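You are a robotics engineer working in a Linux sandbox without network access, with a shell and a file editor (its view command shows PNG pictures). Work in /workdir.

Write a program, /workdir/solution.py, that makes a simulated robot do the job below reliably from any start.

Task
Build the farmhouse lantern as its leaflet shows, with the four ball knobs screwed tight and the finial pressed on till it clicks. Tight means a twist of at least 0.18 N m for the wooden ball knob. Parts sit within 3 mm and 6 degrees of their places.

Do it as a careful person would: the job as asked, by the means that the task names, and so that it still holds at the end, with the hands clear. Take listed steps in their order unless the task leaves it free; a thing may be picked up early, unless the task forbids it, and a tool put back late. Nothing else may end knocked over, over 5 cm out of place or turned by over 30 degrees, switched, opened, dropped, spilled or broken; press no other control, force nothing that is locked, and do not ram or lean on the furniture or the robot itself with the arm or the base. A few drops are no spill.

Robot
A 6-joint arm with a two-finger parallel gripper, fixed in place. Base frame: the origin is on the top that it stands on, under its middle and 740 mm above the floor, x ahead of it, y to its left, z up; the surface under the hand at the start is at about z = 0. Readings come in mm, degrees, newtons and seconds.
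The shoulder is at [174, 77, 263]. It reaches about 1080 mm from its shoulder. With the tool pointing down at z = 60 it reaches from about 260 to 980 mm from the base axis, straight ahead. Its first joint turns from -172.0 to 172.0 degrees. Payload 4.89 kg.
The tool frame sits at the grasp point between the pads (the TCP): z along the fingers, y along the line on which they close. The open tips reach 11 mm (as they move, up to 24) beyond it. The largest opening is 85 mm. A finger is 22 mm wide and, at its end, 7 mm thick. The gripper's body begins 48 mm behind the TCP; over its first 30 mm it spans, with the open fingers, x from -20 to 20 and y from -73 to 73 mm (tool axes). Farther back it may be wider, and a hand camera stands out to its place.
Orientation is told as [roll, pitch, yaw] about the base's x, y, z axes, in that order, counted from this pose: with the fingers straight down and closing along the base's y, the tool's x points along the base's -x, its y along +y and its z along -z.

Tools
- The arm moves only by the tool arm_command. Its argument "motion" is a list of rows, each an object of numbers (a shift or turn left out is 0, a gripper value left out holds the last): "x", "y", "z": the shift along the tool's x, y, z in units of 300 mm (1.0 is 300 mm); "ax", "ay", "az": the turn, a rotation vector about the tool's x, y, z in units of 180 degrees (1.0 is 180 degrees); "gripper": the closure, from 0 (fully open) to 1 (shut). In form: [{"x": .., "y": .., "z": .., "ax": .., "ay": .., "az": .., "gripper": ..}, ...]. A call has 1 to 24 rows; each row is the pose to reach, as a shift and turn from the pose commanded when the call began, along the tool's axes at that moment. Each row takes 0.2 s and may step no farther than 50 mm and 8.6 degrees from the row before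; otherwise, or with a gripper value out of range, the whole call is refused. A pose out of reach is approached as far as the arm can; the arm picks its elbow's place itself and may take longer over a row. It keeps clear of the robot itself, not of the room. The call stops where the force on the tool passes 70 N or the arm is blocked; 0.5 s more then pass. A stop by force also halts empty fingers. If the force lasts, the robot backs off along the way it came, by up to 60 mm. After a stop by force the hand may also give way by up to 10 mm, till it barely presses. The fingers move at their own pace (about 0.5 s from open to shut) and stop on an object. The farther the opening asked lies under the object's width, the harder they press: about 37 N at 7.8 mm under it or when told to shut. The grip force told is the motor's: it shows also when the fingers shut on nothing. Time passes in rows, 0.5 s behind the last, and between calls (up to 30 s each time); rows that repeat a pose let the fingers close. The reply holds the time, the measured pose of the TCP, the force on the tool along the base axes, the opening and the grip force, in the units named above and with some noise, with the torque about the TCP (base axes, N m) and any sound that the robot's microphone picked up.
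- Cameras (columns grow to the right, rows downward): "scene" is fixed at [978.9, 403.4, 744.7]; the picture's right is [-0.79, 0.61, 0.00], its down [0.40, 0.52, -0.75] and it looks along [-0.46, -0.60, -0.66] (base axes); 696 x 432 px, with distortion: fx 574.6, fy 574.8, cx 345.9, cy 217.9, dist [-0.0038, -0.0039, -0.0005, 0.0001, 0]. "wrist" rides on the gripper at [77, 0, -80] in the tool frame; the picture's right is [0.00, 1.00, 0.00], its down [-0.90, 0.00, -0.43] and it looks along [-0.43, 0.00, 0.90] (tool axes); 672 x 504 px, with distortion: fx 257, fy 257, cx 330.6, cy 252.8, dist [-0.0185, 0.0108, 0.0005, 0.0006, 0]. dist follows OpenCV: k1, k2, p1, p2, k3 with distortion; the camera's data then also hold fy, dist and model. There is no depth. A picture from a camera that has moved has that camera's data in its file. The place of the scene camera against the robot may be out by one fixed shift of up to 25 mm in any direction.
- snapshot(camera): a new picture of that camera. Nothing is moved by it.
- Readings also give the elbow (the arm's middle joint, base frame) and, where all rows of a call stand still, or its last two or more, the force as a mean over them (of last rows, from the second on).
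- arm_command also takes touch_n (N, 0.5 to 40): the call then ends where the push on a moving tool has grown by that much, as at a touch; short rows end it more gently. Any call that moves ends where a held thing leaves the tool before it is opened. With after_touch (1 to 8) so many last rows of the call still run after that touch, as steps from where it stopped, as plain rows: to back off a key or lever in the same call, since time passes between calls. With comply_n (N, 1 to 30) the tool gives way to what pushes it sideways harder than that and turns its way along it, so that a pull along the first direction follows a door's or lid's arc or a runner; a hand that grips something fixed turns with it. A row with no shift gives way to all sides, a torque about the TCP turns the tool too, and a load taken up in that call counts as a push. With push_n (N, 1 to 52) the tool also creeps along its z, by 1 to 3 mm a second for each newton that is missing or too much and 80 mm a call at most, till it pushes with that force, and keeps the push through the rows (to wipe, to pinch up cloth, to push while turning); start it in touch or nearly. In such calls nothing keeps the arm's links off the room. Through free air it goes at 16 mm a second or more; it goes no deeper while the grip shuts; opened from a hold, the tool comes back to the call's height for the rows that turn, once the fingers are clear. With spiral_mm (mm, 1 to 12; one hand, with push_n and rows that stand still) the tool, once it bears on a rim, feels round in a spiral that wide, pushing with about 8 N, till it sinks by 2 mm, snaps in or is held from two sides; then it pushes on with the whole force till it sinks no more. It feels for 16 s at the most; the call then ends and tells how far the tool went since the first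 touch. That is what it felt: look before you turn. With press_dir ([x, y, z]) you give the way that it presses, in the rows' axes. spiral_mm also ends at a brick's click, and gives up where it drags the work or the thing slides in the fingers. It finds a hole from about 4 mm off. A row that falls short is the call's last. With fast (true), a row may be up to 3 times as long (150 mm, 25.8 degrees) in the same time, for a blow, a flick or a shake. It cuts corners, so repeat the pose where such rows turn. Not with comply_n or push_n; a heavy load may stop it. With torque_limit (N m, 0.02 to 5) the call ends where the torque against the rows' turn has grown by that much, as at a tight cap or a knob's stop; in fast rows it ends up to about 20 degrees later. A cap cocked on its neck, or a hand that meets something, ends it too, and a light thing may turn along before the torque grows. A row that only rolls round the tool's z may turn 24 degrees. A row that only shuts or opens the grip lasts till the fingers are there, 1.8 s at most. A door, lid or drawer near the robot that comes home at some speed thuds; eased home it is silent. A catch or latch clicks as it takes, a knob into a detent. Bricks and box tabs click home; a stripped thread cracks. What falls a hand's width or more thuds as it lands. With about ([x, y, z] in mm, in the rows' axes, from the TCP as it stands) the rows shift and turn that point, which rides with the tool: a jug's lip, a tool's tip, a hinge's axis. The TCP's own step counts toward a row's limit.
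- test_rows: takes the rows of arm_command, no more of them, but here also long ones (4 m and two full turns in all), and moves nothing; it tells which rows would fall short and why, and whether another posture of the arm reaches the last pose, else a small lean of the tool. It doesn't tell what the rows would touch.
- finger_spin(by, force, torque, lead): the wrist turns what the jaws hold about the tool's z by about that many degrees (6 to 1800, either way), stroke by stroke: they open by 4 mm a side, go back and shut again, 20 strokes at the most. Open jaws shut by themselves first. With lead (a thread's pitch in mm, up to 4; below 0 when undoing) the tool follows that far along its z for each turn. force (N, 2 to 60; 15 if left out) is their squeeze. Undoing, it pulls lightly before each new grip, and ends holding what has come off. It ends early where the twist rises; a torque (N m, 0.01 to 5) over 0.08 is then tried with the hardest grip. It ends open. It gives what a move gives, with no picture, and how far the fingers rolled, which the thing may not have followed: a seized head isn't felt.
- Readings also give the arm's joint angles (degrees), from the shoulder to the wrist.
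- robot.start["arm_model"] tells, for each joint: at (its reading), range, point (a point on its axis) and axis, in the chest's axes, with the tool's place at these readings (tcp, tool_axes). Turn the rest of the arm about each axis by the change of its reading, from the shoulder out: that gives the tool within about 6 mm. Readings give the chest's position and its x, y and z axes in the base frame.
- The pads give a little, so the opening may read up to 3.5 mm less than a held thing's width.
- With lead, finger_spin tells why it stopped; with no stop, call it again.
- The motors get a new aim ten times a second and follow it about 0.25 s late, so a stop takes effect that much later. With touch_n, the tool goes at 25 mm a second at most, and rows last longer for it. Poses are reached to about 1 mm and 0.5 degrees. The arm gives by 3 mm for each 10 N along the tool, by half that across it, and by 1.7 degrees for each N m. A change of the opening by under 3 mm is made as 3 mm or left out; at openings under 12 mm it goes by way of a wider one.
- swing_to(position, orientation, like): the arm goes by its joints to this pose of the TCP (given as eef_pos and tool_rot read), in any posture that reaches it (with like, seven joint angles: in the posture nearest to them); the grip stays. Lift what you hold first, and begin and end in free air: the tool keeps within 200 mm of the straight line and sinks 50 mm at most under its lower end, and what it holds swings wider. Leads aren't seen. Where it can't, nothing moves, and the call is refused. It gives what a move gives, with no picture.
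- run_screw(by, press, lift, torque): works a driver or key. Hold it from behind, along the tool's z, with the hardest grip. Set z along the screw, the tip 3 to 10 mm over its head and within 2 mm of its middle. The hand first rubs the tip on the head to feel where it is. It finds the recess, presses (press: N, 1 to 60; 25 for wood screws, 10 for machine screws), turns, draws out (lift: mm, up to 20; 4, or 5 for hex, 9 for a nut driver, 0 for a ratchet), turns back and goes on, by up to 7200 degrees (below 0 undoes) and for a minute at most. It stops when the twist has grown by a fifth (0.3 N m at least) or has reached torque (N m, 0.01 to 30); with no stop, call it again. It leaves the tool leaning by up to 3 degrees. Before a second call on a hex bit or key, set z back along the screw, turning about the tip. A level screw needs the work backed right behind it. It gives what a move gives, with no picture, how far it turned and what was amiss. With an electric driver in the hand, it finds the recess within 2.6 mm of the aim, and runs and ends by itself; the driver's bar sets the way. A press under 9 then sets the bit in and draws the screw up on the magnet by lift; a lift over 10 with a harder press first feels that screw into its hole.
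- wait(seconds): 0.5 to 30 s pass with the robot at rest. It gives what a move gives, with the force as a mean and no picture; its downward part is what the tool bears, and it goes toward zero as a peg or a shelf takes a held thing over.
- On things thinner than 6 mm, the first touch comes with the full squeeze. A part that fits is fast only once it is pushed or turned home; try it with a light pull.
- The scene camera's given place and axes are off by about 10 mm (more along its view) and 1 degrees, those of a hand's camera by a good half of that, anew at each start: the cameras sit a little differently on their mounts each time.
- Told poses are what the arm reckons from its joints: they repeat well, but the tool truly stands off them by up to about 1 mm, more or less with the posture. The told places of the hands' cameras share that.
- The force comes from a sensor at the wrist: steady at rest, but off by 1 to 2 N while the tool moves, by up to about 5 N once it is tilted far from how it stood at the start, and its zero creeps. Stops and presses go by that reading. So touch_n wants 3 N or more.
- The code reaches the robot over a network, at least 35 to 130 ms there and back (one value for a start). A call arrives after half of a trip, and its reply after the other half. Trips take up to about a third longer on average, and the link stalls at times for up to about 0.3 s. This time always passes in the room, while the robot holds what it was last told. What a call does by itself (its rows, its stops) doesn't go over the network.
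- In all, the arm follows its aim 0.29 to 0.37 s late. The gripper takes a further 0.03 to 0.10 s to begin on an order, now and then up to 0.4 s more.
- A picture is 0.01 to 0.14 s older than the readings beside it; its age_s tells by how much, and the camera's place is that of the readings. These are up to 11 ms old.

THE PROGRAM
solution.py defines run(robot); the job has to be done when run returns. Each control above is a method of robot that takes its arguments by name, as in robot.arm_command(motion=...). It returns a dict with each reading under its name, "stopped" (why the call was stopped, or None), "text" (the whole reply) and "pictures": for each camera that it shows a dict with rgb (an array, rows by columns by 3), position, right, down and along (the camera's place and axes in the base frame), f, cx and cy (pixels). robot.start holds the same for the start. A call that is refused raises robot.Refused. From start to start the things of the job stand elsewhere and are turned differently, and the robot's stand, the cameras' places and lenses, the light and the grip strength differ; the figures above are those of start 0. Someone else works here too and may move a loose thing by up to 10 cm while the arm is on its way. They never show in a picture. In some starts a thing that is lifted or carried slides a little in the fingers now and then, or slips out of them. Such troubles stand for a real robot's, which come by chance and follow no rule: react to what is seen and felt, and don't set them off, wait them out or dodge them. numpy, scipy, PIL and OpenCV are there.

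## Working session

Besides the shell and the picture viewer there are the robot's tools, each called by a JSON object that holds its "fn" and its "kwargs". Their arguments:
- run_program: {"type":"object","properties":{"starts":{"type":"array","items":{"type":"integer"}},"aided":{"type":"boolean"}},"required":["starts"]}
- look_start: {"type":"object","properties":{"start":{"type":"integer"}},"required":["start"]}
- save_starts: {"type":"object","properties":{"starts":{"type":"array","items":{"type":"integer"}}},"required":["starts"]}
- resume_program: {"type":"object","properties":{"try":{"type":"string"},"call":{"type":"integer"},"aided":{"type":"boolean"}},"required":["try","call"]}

Start 0 reads:
clock: 0.0
eef_pos: [384.4, -239.6, 260.0]
tool_rot: [-0.1, 0.0, 0.0]
force: [0.0, 0.0, 0.0]
moment: [0.0, 0.0, 0.0]
opening: 85.3
finger_force: 0.0
joint angles: [-55.8, -9.2, 0.0, 126.6, 117.5, 90.0, -55.8]
elbow: [27.9, 60.1, 683.1]
chest position: [-0.0, -0.1, 263.1]
chest axes: [[1.0, 0.0, 0.0], [0.0, 1.0, 0.0], [0.0, 0.0, 1.0]]
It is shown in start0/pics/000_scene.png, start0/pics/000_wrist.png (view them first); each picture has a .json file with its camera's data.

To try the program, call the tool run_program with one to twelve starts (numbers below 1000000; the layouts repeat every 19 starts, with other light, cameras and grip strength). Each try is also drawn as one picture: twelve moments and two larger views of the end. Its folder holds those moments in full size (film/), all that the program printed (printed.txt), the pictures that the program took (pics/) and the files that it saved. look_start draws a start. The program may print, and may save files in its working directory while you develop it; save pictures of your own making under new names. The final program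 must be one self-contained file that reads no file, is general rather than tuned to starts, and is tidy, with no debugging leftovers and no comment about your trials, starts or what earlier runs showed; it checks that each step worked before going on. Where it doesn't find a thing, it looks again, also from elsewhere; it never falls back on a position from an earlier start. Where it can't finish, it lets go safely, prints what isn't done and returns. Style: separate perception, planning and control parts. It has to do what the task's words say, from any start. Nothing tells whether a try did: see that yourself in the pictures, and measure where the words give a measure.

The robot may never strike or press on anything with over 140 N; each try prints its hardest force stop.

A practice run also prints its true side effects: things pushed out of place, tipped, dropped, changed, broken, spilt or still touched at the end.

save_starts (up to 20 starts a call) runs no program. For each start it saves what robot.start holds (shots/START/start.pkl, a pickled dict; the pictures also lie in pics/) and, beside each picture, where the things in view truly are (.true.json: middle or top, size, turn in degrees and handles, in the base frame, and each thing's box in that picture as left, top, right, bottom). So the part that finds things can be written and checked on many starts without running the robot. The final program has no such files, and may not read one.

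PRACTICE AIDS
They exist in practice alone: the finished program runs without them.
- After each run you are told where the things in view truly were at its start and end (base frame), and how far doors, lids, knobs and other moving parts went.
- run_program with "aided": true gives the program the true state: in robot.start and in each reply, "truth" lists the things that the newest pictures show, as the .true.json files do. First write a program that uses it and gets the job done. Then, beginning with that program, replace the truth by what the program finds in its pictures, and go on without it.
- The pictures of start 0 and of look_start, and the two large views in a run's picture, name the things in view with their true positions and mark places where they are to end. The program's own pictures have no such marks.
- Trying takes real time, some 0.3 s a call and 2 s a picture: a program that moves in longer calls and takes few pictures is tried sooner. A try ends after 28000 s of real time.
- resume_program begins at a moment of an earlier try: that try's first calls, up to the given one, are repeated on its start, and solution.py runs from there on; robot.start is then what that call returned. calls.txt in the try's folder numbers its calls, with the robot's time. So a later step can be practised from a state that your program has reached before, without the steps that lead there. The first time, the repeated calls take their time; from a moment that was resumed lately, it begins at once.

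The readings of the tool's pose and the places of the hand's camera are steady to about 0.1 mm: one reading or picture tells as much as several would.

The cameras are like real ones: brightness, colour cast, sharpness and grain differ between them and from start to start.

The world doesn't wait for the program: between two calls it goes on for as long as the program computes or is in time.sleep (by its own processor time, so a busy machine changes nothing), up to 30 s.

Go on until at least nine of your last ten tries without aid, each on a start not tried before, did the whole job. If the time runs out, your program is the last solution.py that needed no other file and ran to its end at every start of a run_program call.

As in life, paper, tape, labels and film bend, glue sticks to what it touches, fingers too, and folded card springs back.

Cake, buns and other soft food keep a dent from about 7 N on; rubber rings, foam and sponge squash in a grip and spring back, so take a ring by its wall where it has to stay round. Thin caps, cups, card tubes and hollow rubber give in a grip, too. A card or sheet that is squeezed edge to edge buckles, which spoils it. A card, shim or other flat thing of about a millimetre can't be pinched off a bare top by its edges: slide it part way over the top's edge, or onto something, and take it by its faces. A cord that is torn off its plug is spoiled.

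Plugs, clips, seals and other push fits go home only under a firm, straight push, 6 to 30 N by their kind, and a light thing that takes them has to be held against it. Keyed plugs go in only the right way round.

```bash
cd /workdir; ls -laR . | head -50; cat start0/pics/*.json; nproc; free -g; python3 -c "import cv2,scipy,numpy;print(cv2.__version__,scipy.__version__,numpy.__version__)"; pip list 2>/dev/null
```

```text
.:
total 16
drwxr-xr-x  4 agent agent 4096 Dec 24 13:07 .
drwxr-xr-x 22 root  root  4096 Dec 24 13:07 ..
drwxr-xr-x  2 agent agent 4096 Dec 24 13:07 pics
drwxr-xr-x  3 agent agent 4096 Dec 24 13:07 start0

./pics:
total 8
drwxr-xr-x 2 agent agent 4096 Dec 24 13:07 .
drwxr-xr-x 4 agent agent 4096 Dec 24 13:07 ..

./start0:
total 12
drwxr-xr-x 3 agent agent 4096 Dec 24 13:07 .
drwxr-xr-x 4 agent agent 4096 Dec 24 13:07 ..
drwxr-xr-x 2 agent agent 4096 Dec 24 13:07 pics

./start0/pics:
total 1008
drwxr-xr-x 2 agent agent   4096 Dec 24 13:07 .
drwxr-xr-x 3 agent agent   4096 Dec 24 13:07 ..
-rw-r--r-- 1 agent agent    275 Jan  1  1970 000_scene.json
-rw-r--r-- 1 agent agent 443380 Jan  1  1970 000_scene.png
-rw-r--r-- 1 agent agent    271 Jan  1  1970 000_wrist.json
-rw-r--r-- 1 agent agent 565650 Jan  1  1970 000_wrist.png
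{"position": [978.9, 403.4, 744.7], "right": [-0.7896, 0.6136, 0.0], "down": [0.4028, 0.5183, -0.7544], "along": [-0.4629, -0.5957, -0.6564], "f": 574.6, "cx": 345.9, "cy": 217.9, "fy": 574.8, "dist": [-0.0038, -0.0039, -0.0005, 0.0001, 0], "model": "radial", "age_s": 0.028}{"position": [307.8, -238.4, 340.1], "right": [-0.0006, 1.0, -0.0019], "down": [0.903, 0.0013, 0.4298], "along": [0.4298, -0.0015, -0.903], "f": 257.0, "cx": 330.6, "cy": 252.8, "fy": 257.0, "dist": [-0.0185, 0.0108, 0.0005, 0.0006, 0], "model": "radial", "age_s": 0.022}2
               total        used        free      shared  buff/cache   available
Mem:               3           0           3           0           0           3
Swap:              0           0           0
4.12.0 1.16.1 2.3.5
```

View /workdir/start0/pics/000_scene.png

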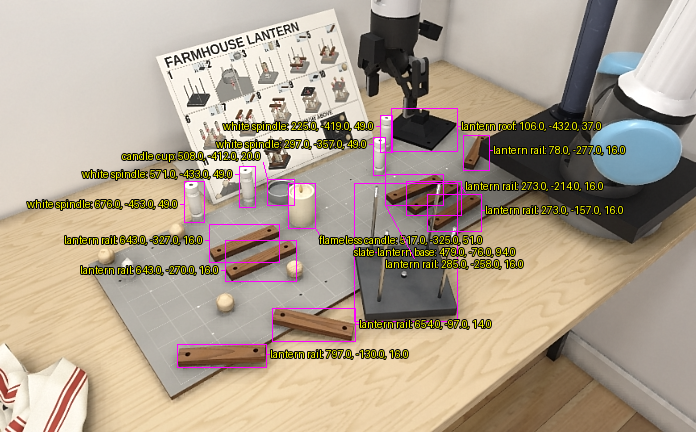

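View /workdir/start0/pics/000_wrist.png

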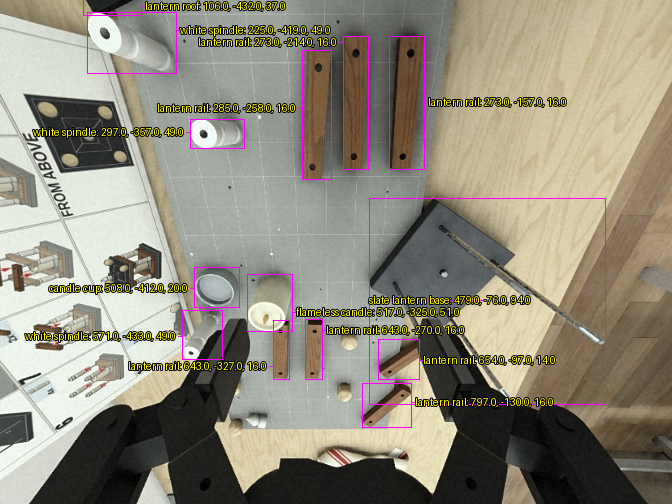

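{"fn": "save_starts", "kwargs": {"starts": [0,1,2,3,4,5,6,7,8,9,10,11,12,13,14,15,16,17,18]}}

```text
shots/0: start.pkl, pics/000_scene.true.json, pics/000_wrist.true.json
shots/1: start.pkl, pics/000_scene.true.json, pics/000_wrist.true.json
shots/2: start.pkl, pics/000_scene.true.json, pics/000_wrist.true.json
shots/3: start.pkl, pics/000_scene.true.json, pics/000_wrist.true.json
shots/4: start.pkl, pics/000_scene.true.json, pics/000_wrist.true.json
shots/5: start.pkl, pics/000_scene.true.json, pics/000_wrist.true.json
shots/6: start.pkl, pics/000_scene.true.json, pics/000_wrist.true.json
shots/7: start.pkl, pics/000_scene.true.json, pics/000_wrist.true.json
shots/8: start.pkl, pics/000_scene.true.json, pics/000_wrist.true.json
shots/9: start.pkl, pics/000_scene.true.json, pics/000_wrist.true.json
shots/10: start.pkl, pics/000_scene.true.json, pics/000_wrist.true.json
shots/11: start.pkl, pics/000_scene.true.json, pics/000_wrist.true.json
shots/12: start.pkl, pics/000_scene.true.json, pics/000_wrist.true.json
shots/13: start.pkl, pics/000_scene.true.json, pics/000_wrist.true.json
shots/14: start.pkl, pics/000_scene.true.json, pics/000_wrist.true.json
shots/15: start.pkl, pics/000_scene.true.json, pics/000_wrist.true.json
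shots/16: start.pkl, pics/000_scene.true.json, pics/000_wrist.true.json
shots/17: start.pkl, pics/000_scene.true.json, pics/000_wrist.true.json
shots/18: start.pkl, pics/000_scene.true.json, pics/000_wrist.true.json
```

```bash
cd /workdir; ls -R shots | head -30; cat shots/0/pics/*.true.json
```

```text
shots:
0
1
10
11
12
13
14
15
16
17
18
2
3
4
5
6
7
8
9

shots/0:
pics
start.pkl

shots/0/pics:
000_scene.json
000_scene.png
000_scene.true.json
000_wrist.json
{"time_s": 0.0, "things": [{"name": "slate lantern base", "centre": [479.0, -76.0, 94.0], "size": [150.0, 150.0, 178.0], "yaw": 58.0, "tilt": 3, "foot_top_z": [-1.0, 188.0], "box": [354, 183, 457, 321]}, {"name": "candle cup", "centre": [508.0, -412.0, 20.0], "size": [59.0, 58.0, 22.0], "yaw": 176.0, "tilt": 0, "foot_top_z": [9.0, 31.0], "box": [267, 179, 294, 205]}, {"name": "flameless candle", "centre": [517.0, -325.0, 51.0], "size": [50.0, 50.0, 84.0], "yaw": 79.0, "tilt": 0, "foot_top_z": [9.0, 93.0], "box": [288, 183, 315, 228]}, {"name": "lantern rail", "centre": [273.0, -157.0, 16.0], "size": [128.0, 24.0, 14.0], "yaw": -178.0, "tilt": 0, "foot_top_z": [9.0, 23.0], "box": [427, 194, 481, 231]}, {"name": "lantern rail", "centre": [654.0, -97.0, 14.0], "size": [128.0, 24.0, 14.0], "yaw": 131.0, "tilt": 7, "foot_top_z": [0.0, 28.0], "box": [272, 308, 355, 341]}, {"name": "lantern rail", "centre": [273.0, -214.0, 16.0], "size": [128.0, 24.0, 14.0], "yaw": -179.0, "tilt": 0, "foot_top_z": [9.0, 23.0], "box": [406, 181, 461, 215]}, {"name": "lantern rail", "centre": [797.0, -130.0, 16.0], "size": [128.0, 24.0, 14.0], "yaw": -34.0, "tilt": 0, "foot_top_z": [9.0, 23.0], "box": [177, 344, 266, 367]}, {"name": "white spindle", "centre": [297.0, -357.0, 49.0], "size": [24.0, 24.0, 80.0], "yaw": -62.0, "tilt": 0, "foot_top_z":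 [9.0, 89.0], "box": [373, 137, 385, 175]}, {"name": "white spindle", "centre": [676.0, -453.0, 49.0], "size": [24.0, 24.0, 80.0], "yaw": -10.0, "tilt": 0, "foot_top_z": [9.0, 89.0], "box": [184, 181, 204, 222]}, {"name": "white spindle", "centre": [225.0, -419.0, 49.0], "size": [24.0, 24.0, 80.0], "yaw": 126.0, "tilt": 0, "foot_top_z": [9.0, 89.0], "box": [380, 115, 392, 152]}, {"name": "white spindle", "centre": [571.0, -433.0, 49.0], "size": [24.0, 24.0, 80.0], "yaw": -51.0, "tilt": 0, "foot_top_z": [9.0, 89.0], "box": [239, 166, 255, 207]}, {"name": "lantern rail", "centre": [285.0, -258.0, 16.0], "size": [128.0, 24.0, 14.0], "yaw": 175.0, "tilt": 0, "foot_top_z": [9.0, 23.0], "box": [385, 174, 443, 205]}, {"name": "lantern rail", "centre": [643.0, -270.0, 16.0], "size": [128.0, 24.0, 14.0], "yaw": 176.0, "tilt": 0, "foot_top_z": [9.0, 23.0], "box": [225, 240, 296, 281]}, {"name": "lantern rail", "centre": [78.0, -277.0, 16.0], "size": [128.0, 24.0, 14.0], "yaw": -153.0, "tilt": 0, "foot_top_z": [9.0, 23.0], "box": [463, 135, 489, 170]}, {"name": "lantern rail", "centre": [643.0, -327.0, 16.0], "size": [128.0, 24.0, 14.0], "yaw": 175.0, "tilt": 0, "foot_top_z": [9.0, 23.0], "box": [209, 224, 279, 262]}, {"name": "lantern roof", "centre": [106.0, -432.0, 37.0], "size": [134.0, 134.0, 56.0], "yaw": 109.0, "tilt": 0, "foot_top_z": [9.0, 65.0], "box": [391, 108, 457, 151]}]}{"time_s": 0.0, "things": [{"name": "slate lantern base", "centre": [479.0, -76.0, 94.0], "size": [150.0, 150.0, 178.0], "yaw": 58.0, "tilt": 3, "foot_top_z": [-1.0, 188.0], "box": [369, 198, 605, 404]}, {"name": "candle cup", "centre": [508.0, -412.0, 20.0], "size": [59.0, 58.0, 22.0], "yaw": 176.0, "tilt": 0, "foot_top_z": [9.0, 31.0], "box": [194, 267, 239, 307]}, {"name": "flameless candle", "centre":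 [517.0, -325.0, 51.0], "size": [50.0, 50.0, 84.0], "yaw": 79.0, "tilt": 0, "foot_top_z": [9.0, 93.0], "box": [247, 274, 292, 331]}, {"name": "lantern rail", "centre": [273.0, -157.0, 16.0], "size": [128.0, 24.0, 14.0], "yaw": -178.0, "tilt": 0, "foot_top_z": [9.0, 23.0], "box": [389, 36, 424, 169]}, {"name": "lantern rail", "centre": [654.0, -97.0, 14.0], "size": [128.0, 24.0, 14.0], "yaw": 131.0, "tilt": 7, "foot_top_z": [0.0, 28.0], "box": [378, 339, 419, 379]}, {"name": "lantern rail", "centre": [273.0, -214.0, 16.0], "size": [128.0, 24.0, 14.0], "yaw": -179.0, "tilt": 0, "foot_top_z": [9.0, 23.0], "box": [343, 36, 368, 169]}, {"name": "lantern rail", "centre": [797.0, -130.0, 16.0], "size": [128.0, 24.0, 14.0], "yaw": -34.0, "tilt": 0, "foot_top_z": [9.0, 23.0], "box": [362, 383, 411, 427]}, {"name": "white spindle", "centre": [297.0, -357.0, 49.0], "size": [24.0, 24.0, 80.0], "yaw": -62.0, "tilt": 0, "foot_top_z": [9.0, 89.0], "box": [190, 119, 244, 148]}, {"name": "white spindle", "centre": [676.0, -453.0, 49.0], "size": [24.0, 24.0, 80.0], "yaw": -10.0, "tilt": 0, "foot_top_z": [9.0, 89.0]}, {"name": "white spindle", "centre": [225.0, -419.0, 49.0], "size": [24.0, 24.0, 80.0], "yaw": 126.0, "tilt": 0, "foot_top_z": [9.0, 89.0], "box": [87, 12, 176, 73]}, {"name": "white spindle", "centre": [571.0, -433.0, 49.0], "size": [24.0, 24.0, 80.0], "yaw": -51.0, "tilt": 0, "foot_top_z": [9.0, 89.0], "box": [182, 310, 222, 359]}, {"name": "lantern rail", "centre": [285.0, -258.0, 16.0], "size": [128.0, 24.0, 14.0], "yaw": 175.0, "tilt": 0, "foot_top_z": [9.0, 23.0], "box": [302, 50, 331, 179]}, {"name": "lantern rail", "centre": [643.0, -270.0, 16.0], "size": [128.0, 24.0, 14.0], "yaw": 176.0, "tilt": 0, "foot_top_z": [9.0, 23.0], "box": [305, 319, 322, 379]}, {"name": "lantern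 rail", "centre": [78.0, -277.0, 16.0], "size": [128.0, 24.0, 14.0], "yaw": -153.0, "tilt": 0, "foot_top_z": [9.0, 23.0]}, {"name": "lantern rail", "centre": [643.0, -327.0, 16.0], "size": [128.0, 24.0, 14.0], "yaw": 175.0, "tilt": 0, "foot_top_z": [9.0, 23.0], "box": [273, 320, 289, 379]}, {"name": "lantern roof", "centre": [106.0, -432.0, 37.0], "size": [134.0, 134.0, 56.0], "yaw": 109.0, "tilt": 0, "foot_top_z": [9.0, 65.0], "box": [83, -6, 141, 15]}]}
```

```bash
cd /workdir; cat > /tmp/a.py <<'E'
import pickle, json, numpy as np, cv2
s=pickle.load(open('shots/0/start.pkl','rb'))
for k,v in s.items():
    if k=='pictures':
        for c,p in v.items(): print(c,{a:(b if a!='rgb' else b.shape) for a,b in p.items()})
    else: print(k,v)
ims=[]
for i in range(19):
    s=pickle.load(open(f'shots/{i}/start.pkl','rb'))
    print(i,s['eef_pos'],s['tool_rot'],s['pictures']['scene']['position'],s['pictures']['scene']['rgb'].shape,s['pictures']['scene']['f'],s['pictures']['wrist']['rgb'].shape,s['pictures']['wrist']['f'], s['chest position'] if 'chest position' in s else '')
E
python3 /tmp/a.py
```

```text
stopped None
text clock: 0.0
eef_pos: [384.4, -239.6, 260.0]
tool_rot: [-0.1, 0.0, 0.0]
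force: [0.0, 0.0, 0.0]
moment: [0.0, 0.0, 0.0]
opening: 85.3
finger_force: 0.0
joint angles: [-55.8, -9.2, 0.0, 126.6, 117.5, 90.0, -55.8]
elbow: [27.9, 60.1, 683.1]
chest position: [-0.0, -0.1, 263.1]
chest axes: [[1.0, 0.0, 0.0], [0.0, 1.0, 0.0], [0.0, 0.0, 1.0]]
clock 0.0
eef_pos [384.4, -239.6, 260.0]
tool_rot [-0.1, 0.0, 0.0]
force [0.0, 0.0, 0.0]
moment [0.0, 0.0, 0.0]
opening 85.3
finger_force 0.0
joint angles [-55.8, -9.2, 0.0, 126.6, 117.5, 90.0, -55.8]
elbow [27.9, 60.1, 683.1]
chest position [-0.0, -0.1, 263.1]
chest axes [[1.0, 0.0, 0.0], [0.0, 1.0, 0.0], [0.0, 0.0, 1.0]]
scene {'position': array([978.9, 403.4, 744.7]), 'right': array([-0.7896,  0.6136,  0.    ]), 'down': array([ 0.4028,  0.5183, -0.7544]), 'along': array([-0.4629, -0.5957, -0.6564]), 'f': 574.6, 'cx': 345.9, 'cy': 217.9, 'fy': 574.8, 'dist': array([-0.0038, -0.0039, -0.0005,  0.0001,  0.    ]), 'model': 'radial', 'age_s': 0.028, 'rgb': (432, 696, 3)}
wrist {'position': array([ 307.8, -238.4,  340.1]), 'right': array([-6.0e-04,  1.0e+00, -1.9e-03]), 'down': array([0.903 , 0.0013, 0.4298]), 'along': array([ 0.4298, -0.0015, -0.903 ]), 'f': 257.0, 'cx': 330.6, 'cy': 252.8, 'fy': 257.0, 'dist': array([-0.0185,  0.0108,  0.0005,  0.0006,  0.    ]), 'model': 'radial', 'age_s': 0.022, 'rgb': (504, 672, 3)}
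arm_model {'at': [-55.82, -9.18, 0.0, 126.61, 117.48, 90.03, -55.79], 'range': [[-170.0, 170.0], [-95.0, 112.0], [0.0, 0.0], [2.0, 164.0], [-66.0, 273.0], [-170.0, 170.0], [-175.0, 175.0]], 'point': [[60.0, 0.0, 0.0], [174.2, 77.5, 0.0], [174.2, 77.5, 0.0], [27.7, 60.0, 419.6], [223.2, -227.8, 239.0], [328.2, -156.4, 239.0], [384.4, -239.3, 139.1]], 'axis': [[0.0, 0.0, 1.0], [0.8272, 0.5618, 0.0], [0.0, 0.0, 0.0], [0.8272, 0.5618, 0.0], [-0.8272, -0.5618, 0.0], [-0.5618, 0.8272, -0.0009], [0.0, -0.001, -1.0]], 'slides': [False, False, False, False, False, False, False], 'tcp': [384.4, -239.4, -2.9], 'tool_axes': [[-1.0, 0.0004, 0.0], [0.0004, 1.0, -0.001], [0.0, -0.001, -1.0]]}
0 [384.4, -239.6, 260.0] [-0.1, 0.0, 0.0] [978.9 403.4 744.7] (432, 696, 3) 574.6 (504, 672, 3) 257.0 [-0.0, -0.1, 263.1]
1 [437.3, -404.3, 311.3] [0.0, 0.0, 0.0] [1132.5  251.   714.9] (432, 696, 3) 511.8 (504, 672, 3) 257.0 [-1.2, -0.1, 263.1]
2 [373.3, -469.1, 334.5] [0.0, -0.1, 0.0] [1177.   462.  1051.2] (432, 696, 3) 574.6 (504, 672, 3) 257.0 [-0.0, -0.1, 263.1]
3 [576.4, -17.6, 305.8] [0.0, 0.0, 0.1] [1034.9  -56.2  853.1] (432, 696, 3) 526.3 (504, 672, 3) 257.0 [-1.0, 0.1, 262.9]
4 [317.7, -307.2, 293.6] [-0.1, 0.0, 0.0] [1177.7  141.8  836.8] (432, 696, 3) 530.7 (504, 672, 3) 257.0 [-0.1, 0.1, 262.9]
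5 [516.4, -256.3, 258.1] [0.0, 0.0, 0.0] [917.7 347.8 850.5] (432, 696, 3) 542.8 (504, 672, 3) 257.0 [-1.4, 0.0, 263.1]
6 [596.6, -2.1, 363.7] [0.0, 0.0, 0.0] [1429.5  372.3  912.5] (432, 696, 3) 574.6 (504, 672, 3) 257.0 [-1.1, -0.1, 263.2]
7 [391.0, -355.2, 345.4] [-0.1, 0.0, 0.0] [1160.7  201.6  726.9] (432, 696, 3) 551.8 (504, 672, 3) 257.0 [-0.1, -0.0, 263.2]
8 [451.6, 51.8, 292.3] [0.0, 0.0, 0.0] [1375.1  304.5  899.6] (432, 696, 3) 574.6 (504, 672, 3) 257.0 [-0.0, -0.1, 262.8]
9 [453.5, -318.9, 307.2] [0.0, 0.0, 0.0] [841.1 279.1 925.8] (432, 696, 3) 446.5 (504, 672, 3) 257.0 [-0.0, 0.2, 263.2]
10 [527.8, -187.8, 362.7] [-0.1, 0.1, 0.0] [1398.8  432.5  812.4] (432, 696, 3) 574.6 (504, 672, 3) 257.0 [-1.3, 0.2, 263.1]
11 [588.8, -214.7, 327.9] [0.0, 0.0, 0.0] [935.6 -64.7 911.4] (432, 696, 3) 458.9 (504, 672, 3) 257.0 [-1.3, 0.2, 262.9]
12 [543.2, 114.2, 286.5] [0.0, 0.0, -0.3] [1313.   269.8 1109.1] (432, 696, 3) 574.6 (504, 672, 3) 257.0 [-1.3, 0.1, 263.0]
13 [621.4, 76.2, 301.8] [0.0, 0.0, 0.0] [1202.9  279.1  672.3] (432, 696, 3) 574.6 (504, 672, 3) 257.0 [-1.3, 0.2, 262.9]
14 [557.5, 202.7, 307.6] [0.0, -0.1, -0.1] [1208.6    3.8  755.2] (432, 696, 3) 512.3 (504, 672, 3) 257.0 [-1.2, 0.0, 262.8]
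15 [232.2, -386.5, 333.7] [-0.1, 0.0, -0.1] [1102.5  136.  1226.1] (432, 696, 3) 574.6 (504, 672, 3) 257.0 [0.2, 0.0, 262.9]
16 [485.4, -210.5, 330.2] [0.0, 0.0, 0.0] [959.8 103.9 869.7] (432, 696, 3) 507.4 (504, 672, 3) 257.0 [0.1, 0.2, 263.1]
17 [474.7, -23.9, 330.2] [0.2, 0.0, -0.1] [1116.   213.3 1222.6] (432, 696, 3) 574.6 (504, 672, 3) 257.0 [-1.2, 0.0, 263.1]
18 [589.7, 161.6, 349.6] [0.0, 0.0, 0.0] [1138.7  339.1  660.4] (432, 696, 3) 554.9 (504, 672, 3) 257.0 [-1.5, 0.1, 263.0]
```

```bash
cd /workdir; mkdir -p v; python3 -c "
import cv2
im=cv2.imread('shots/0/pics/000_scene.png')
cv2.imwrite('v/a.png',cv2.resize(im,None,fx=2.5,fy=2.5,interpolation=cv2.INTER_CUBIC))
cv2.imwrite('v/b.png',cv2.resize(im[0:210,145:375],None,fx=6,fy=6,interpolation=cv2.INTER_CUBIC))
"
```

```text
(no output)
```

View /workdir/v/a.png

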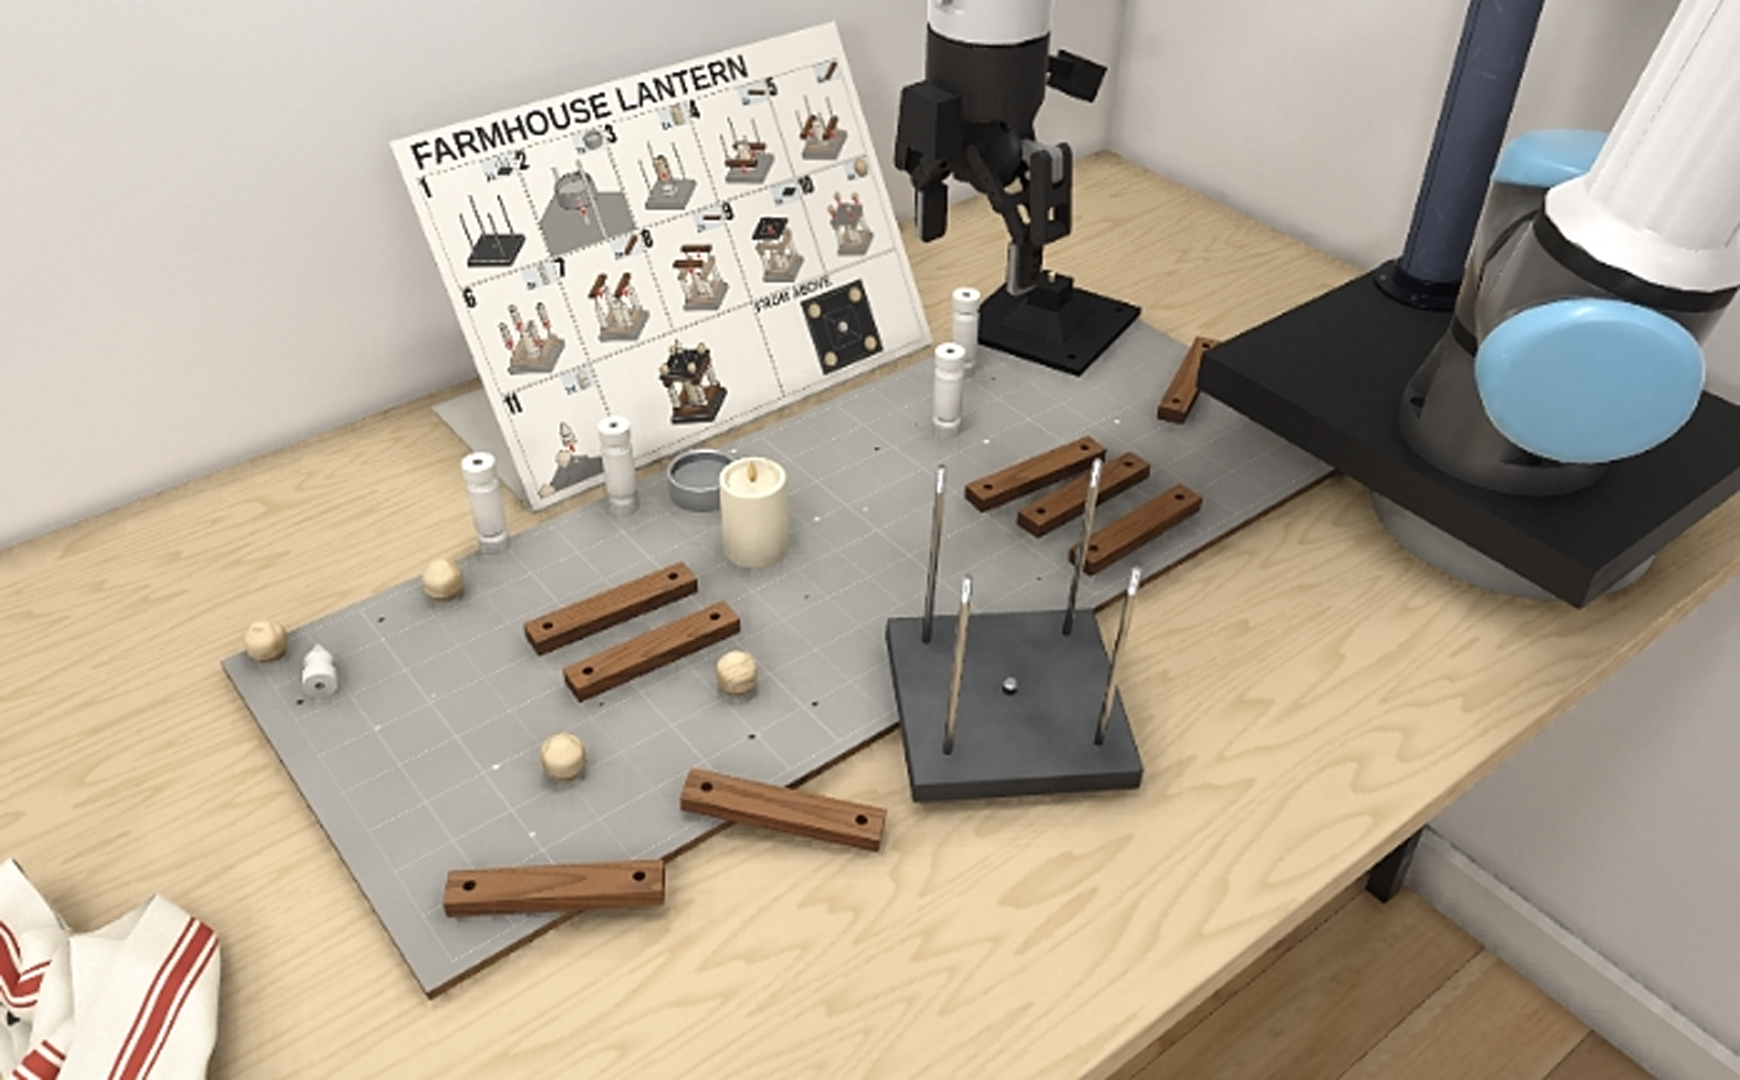

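View /workdir/v/b.png

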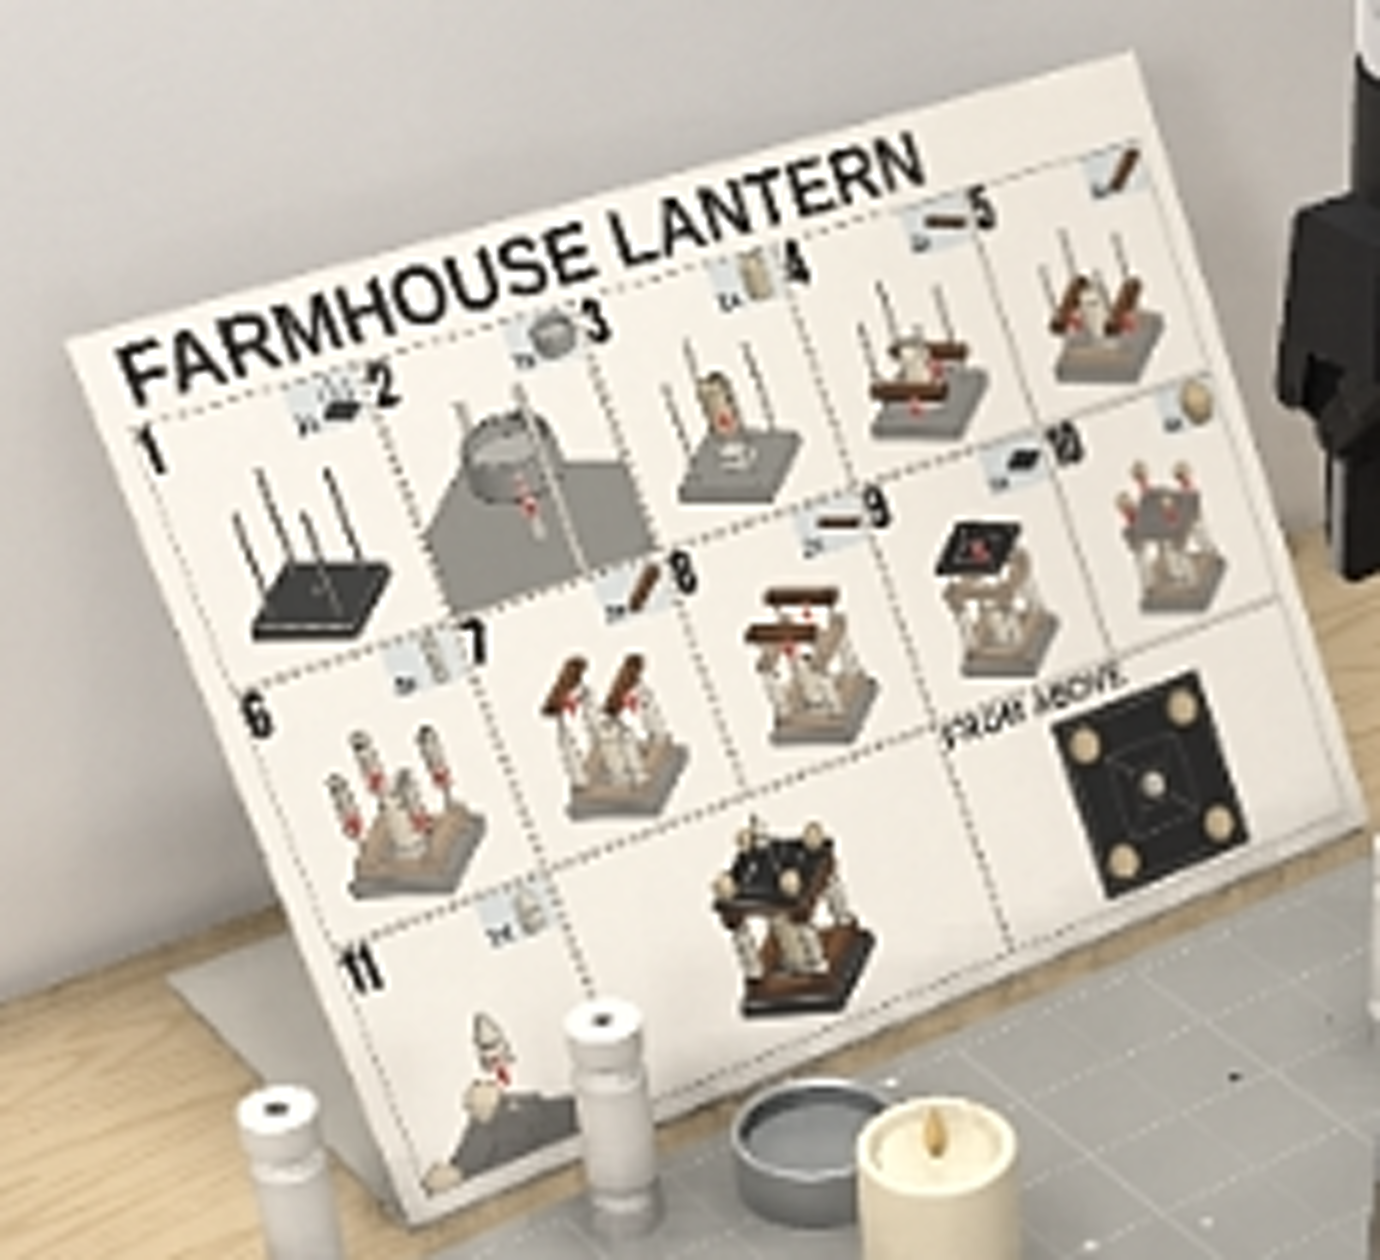

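```bash
cd /workdir; python3 -c "
import cv2,numpy as np
for g,ids in enumerate([range(1,7),range(7,13),range(13,19)]):
    ims=[cv2.putText(cv2.imread(f'shots/{i}/pics/000_scene.png'),str(i),(5,25),0,1,(0,0,255),2) for i in ids]
    m=np.vstack([np.hstack(ims[k:k+2]) for k in (0,2,4)])
    cv2.imwrite(f'v/m{g}.png',cv2.resize(m,None,fx=1.3,fy=1.3,interpolation=cv2.INTER_CUBIC))
import json
for i in range(19):
    T={}
    for c in ('scene','wrist'):
        for t in json.load(open(f'shots/{i}/pics/000_{c}.true.json'))['things']:
            T[(t['name'],tuple(t['centre']))]=t
    print(i,len(T))
    for k,t in sorted(T.items()):
        if t['tilt']>0 or t['name'] not in ('lantern rail','white spindle'): print('   ',t['name'],t['centre'],t['size'],t['yaw'],t['tilt'],t['foot_top_z'])
"
```

```text
0 16
    candle cup [508.0, -412.0, 20.0] [59.0, 58.0, 22.0] 176.0 0 [9.0, 31.0]
    flameless candle [517.0, -325.0, 51.0] [50.0, 50.0, 84.0] 79.0 0 [9.0, 93.0]
    lantern rail [654.0, -97.0, 14.0] [128.0, 24.0, 14.0] 131.0 7 [0.0, 28.0]
    lantern roof [106.0, -432.0, 37.0] [134.0, 134.0, 56.0] 109.0 0 [9.0, 65.0]
    slate lantern base [479.0, -76.0, 94.0] [150.0, 150.0, 178.0] 58.0 3 [-1.0, 188.0]
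1 16
    candle cup [557.0, -430.0, 20.0] [59.0, 58.0, 22.0] -153.0 0 [9.0, 31.0]
    flameless candle [388.0, -440.0, 51.0] [50.0, 50.0, 84.0] 45.0 0 [9.0, 93.0]
    lantern rail [762.0, -121.0, 15.0] [128.0, 24.0, 14.0] 81.0 7 [0.0, 30.0]
    lantern roof [63.0, -365.0, 37.0] [134.0, 134.0, 56.0] 53.0 0 [9.0, 65.0]
    slate lantern base [429.0, -255.0, 98.0] [150.0, 150.0, 178.0] -180.0 0 [9.0, 187.0]
2 16
    candle cup [467.0, -437.0, 20.0] [59.0, 58.0, 22.0] -4.0 0 [9.0, 31.0]
    flameless candle [436.0, -359.0, 51.0] [50.0, 50.0, 84.0] 79.0 0 [9.0, 93.0]
    lantern roof [27.0, -400.0, 37.0] [134.0, 134.0, 56.0] 83.0 0 [9.0, 65.0]
    slate lantern base [418.0, -205.0, 98.0] [150.0, 150.0, 178.0] -70.0 0 [9.0, 187.0]
3 16
    candle cup [495.0, -402.0, 20.0] [59.0, 58.0, 22.0] -73.0 0 [9.0, 31.0]
    flameless candle [384.0, -410.0, 51.0] [50.0, 50.0, 84.0] -180.0 0 [9.0, 93.0]
    lantern roof [52.0, -421.0, 37.0] [134.0, 134.0, 56.0] -157.0 0 [9.0, 65.0]
    slate lantern base [456.0, -186.0, 98.0] [150.0, 150.0, 178.0] -93.0 0 [9.0, 187.0]
4 16
    candle cup [482.0, -401.0, 20.0] [59.0, 58.0, 22.0] -180.0 0 [9.0, 31.0]
    flameless candle [392.0, -401.0, 51.0] [50.0, 50.0, 84.0] -180.0 0 [9.0, 93.0]
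    lantern roof [84.0, -439.0, 37.0] [134.0, 134.0, 56.0] 90.0 0 [9.0, 65.0]
    slate lantern base [437.0, -246.0, 98.0] [150.0, 150.0, 178.0] -180.0 0 [9.0, 187.0]
5 16
    candle cup [685.0, -431.0, 20.0] [59.0, 58.0, 22.0] -88.0 0 [9.0, 31.0]
    flameless candle [406.0, -425.0, 51.0] [50.0, 50.0, 84.0] 149.0 0 [9.0, 93.0]
    lantern rail [261.0, -116.0, 13.0] [128.0, 24.0, 14.0] 18.0 12 [0.0, 27.0]
    lantern roof [-13.0, -360.0, 36.0] [134.0, 134.0, 56.0] 113.0 5 [0.0, 72.0]
    slate lantern base [429.0, -255.0, 98.0] [150.0, 150.0, 178.0] -180.0 0 [9.0, 187.0]
6 16
    candle cup [524.0, -409.0, 20.0] [59.0, 58.0, 22.0] -180.0 0 [9.0, 31.0]
    flameless candle [439.0, -452.0, 51.0] [50.0, 50.0, 84.0] 83.0 0 [9.0, 93.0]
    lantern roof [109.0, -385.0, 37.0] [134.0, 134.0, 56.0] 87.0 0 [9.0, 65.0]
    slate lantern base [494.0, -127.0, 96.0] [150.0, 150.0, 178.0] -9.0 3 [3.0, 189.0]
7 16
    candle cup [475.0, -410.0, 20.0] [59.0, 58.0, 22.0] 180.0 0 [9.0, 31.0]
    flameless candle [596.0, -277.0, 51.0] [50.0, 50.0, 84.0] 102.0 0 [9.0, 93.0]
    lantern rail [609.0, -91.0, 13.0] [128.0, 24.0, 14.0] 105.0 5 [0.0, 25.0]
    lantern roof [56.0, -348.0, 37.0] [134.0, 134.0, 56.0] -147.0 0 [9.0, 65.0]
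    slate lantern base [419.0, -163.0, 97.0] [150.0, 150.0, 178.0] -175.0 1 [6.0, 187.0]
8 16
    candle cup [475.0, -410.0, 20.0] [59.0, 58.0, 22.0] -180.0 0 [9.0, 31.0]
    flameless candle [382.0, -431.0, 51.0] [50.0, 50.0, 84.0] 51.0 0 [9.0, 93.0]
    lantern roof [23.0, -363.0, 37.0] [134.0, 134.0, 56.0] -4.0 0 [9.0, 65.0]
    slate lantern base [434.0, -116.0, 95.0] [150.0, 150.0, 178.0] -74.0 4 [-1.0, 191.0]
9 16
    candle cup [475.0, -410.0, 20.0] [59.0, 58.0, 22.0] -180.0 0 [9.0, 31.0]
    flameless candle [398.0, -420.0, 51.0] [50.0, 50.0, 84.0] 20.0 0 [9.0, 93.0]
    lantern roof [-9.0, -362.0, 36.0] [134.0, 134.0, 56.0] -12.0 6 [0.0, 73.0]
    slate lantern base [430.0, -255.0, 98.0] [150.0, 150.0, 178.0] 180.0 0 [9.0, 187.0]
10 16
    candle cup [457.0, -381.0, 20.0] [59.0, 58.0, 22.0] 12.0 0 [9.0, 31.0]
    flameless candle [384.0, -409.0, 51.0] [50.0, 50.0, 84.0] -180.0 0 [9.0, 93.0]
    lantern rail [318.0, -105.0, 13.0] [128.0, 24.0, 14.0] 136.0 7 [0.0, 26.0]
    lantern roof [51.0, -356.0, 37.0] [134.0, 134.0, 56.0] -50.0 0 [9.0, 65.0]
    slate lantern base [429.0, -254.0, 98.0] [150.0, 150.0, 178.0] -180.0 0 [9.0, 187.0]
11 16
    candle cup [453.0, -444.0, 20.0] [59.0, 58.0, 22.0] 95.0 0 [9.0, 31.0]
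    flameless candle [317.0, -421.0, 51.0] [50.0, 50.0, 84.0] 137.0 0 [9.0, 93.0]
    lantern rail [173.0, -118.0, 15.0] [128.0, 24.0, 14.0] -91.0 7 [0.0, 30.0]
    lantern rail [268.0, -83.0, 12.0] [128.0, 24.0, 14.0] 128.0 5 [0.0, 24.0]
    lantern roof [43.0, -330.0, 37.0] [134.0, 134.0, 56.0] -178.0 0 [9.0, 65.0]
    slate lantern base [380.0, -250.0, 98.0] [150.0, 150.0, 178.0] -179.0 0 [9.0, 187.0]
    white spindle [100.0, -515.0, 12.0] [24.0, 24.0, 80.0] -1.0 90 [-2.0, 26.0]
12 16
    candle cup [474.0, -410.0, 20.0] [59.0, 58.0, 22.0] -180.0 0 [9.0, 31.0]
    flameless candle [353.0, -431.0, 51.0] [50.0, 50.0, 84.0] 106.0 0 [9.0, 93.0]
    lantern roof [47.0, -345.0, 37.0] [134.0, 134.0, 56.0] -140.0 0 [9.0, 65.0]
    slate lantern base [423.0, -101.0, 95.0] [150.0, 150.0, 178.0] 121.0 4 [-1.0, 191.0]
13 16
    candle cup [494.0, -418.0, 20.0] [59.0, 58.0, 22.0] 5.0 0 [9.0, 31.0]
    flameless candle [402.0, -383.0, 51.0] [50.0, 50.0, 84.0] 22.0 0 [9.0, 93.0]
    lantern roof [49.0, -415.0, 37.0] [134.0, 134.0, 56.0] 76.0 0 [9.0, 65.0]
    slate lantern base [444.0, -186.0, 98.0] [150.0, 150.0, 178.0] 11.0 0 [9.0, 187.0]
14 16
    candle cup [452.0, -391.0, 20.0] [59.0, 58.0, 22.0] -93.0 0 [9.0, 31.0]
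    flameless candle [334.0, -410.0, 51.0] [50.0, 50.0, 84.0] -180.0 0 [9.0, 93.0]
    lantern roof [-46.0, -379.0, 37.0] [134.0, 134.0, 56.0] 123.0 0 [9.0, 65.0]
    slate lantern base [367.0, -249.0, 98.0] [150.0, 150.0, 178.0] 73.0 0 [9.0, 187.0]
15 16
    candle cup [474.0, -402.0, 20.0] [59.0, 58.0, 22.0] 166.0 0 [9.0, 31.0]
    flameless candle [389.0, -415.0, 51.0] [50.0, 50.0, 84.0] 180.0 0 [9.0, 93.0]
    lantern rail [243.0, -127.0, 15.0] [128.0, 24.0, 14.0] -87.0 7 [0.0, 30.0]
    lantern rail [702.0, -124.0, 12.0] [128.0, 24.0, 14.0] 180.0 90 [0.0, 24.0]
    lantern roof [85.0, -333.0, 37.0] [134.0, 134.0, 56.0] -178.0 0 [9.0, 65.0]
    slate lantern base [431.0, -89.0, 94.0] [150.0, 150.0, 178.0] 88.0 4 [0.0, 188.0]
16 16
    candle cup [475.0, -410.0, 20.0] [59.0, 58.0, 22.0] 180.0 0 [9.0, 31.0]
    flameless candle [358.0, -448.0, 51.0] [50.0, 50.0, 84.0] 2.0 0 [9.0, 93.0]
    lantern rail [291.0, -115.0, 12.0] [128.0, 24.0, 14.0] 179.0 90 [0.0, 24.0]
    lantern rail [758.0, -114.0, 14.0] [128.0, 24.0, 14.0] -88.0 6 [0.0, 28.0]
    lantern roof [60.0, -396.0, 37.0] [134.0, 134.0, 56.0] 164.0 0 [9.0, 65.0]
    slate lantern base [430.0, -255.0, 98.0] [150.0, 150.0, 178.0] 180.0 0 [9.0, 187.0]
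17 16
    candle cup [502.0, -443.0, 20.0] [59.0, 58.0, 22.0] -180.0 0 [9.0, 31.0]
    flameless candle [433.0, -320.0, 51.0] [50.0, 50.0, 84.0] -91.0 0 [9.0, 93.0]
    lantern roof [69.0, -342.0, 37.0] [134.0, 134.0, 56.0] -165.0 0 [9.0, 65.0]
    slate lantern base [484.0, -142.0, 97.0] [150.0, 150.0, 178.0] 113.0 3 [3.0, 190.0]
18 16
    candle cup [486.0, -415.0, 20.0] [59.0, 58.0, 22.0] 65.0 0 [9.0, 31.0]
    flameless candle [391.0, -383.0, 51.0] [50.0, 50.0, 84.0] 134.0 0 [9.0, 93.0]
    lantern rail [265.0, -107.0, 14.0] [128.0, 24.0, 14.0] 86.0 6 [0.0, 27.0]
    lantern roof [51.0, -396.0, 37.0] [134.0, 134.0, 56.0] 18.0 0 [9.0, 65.0]
    slate lantern base [429.0, -255.0, 98.0] [150.0, 150.0, 178.0] -180.0 0 [9.0, 187.0]
```

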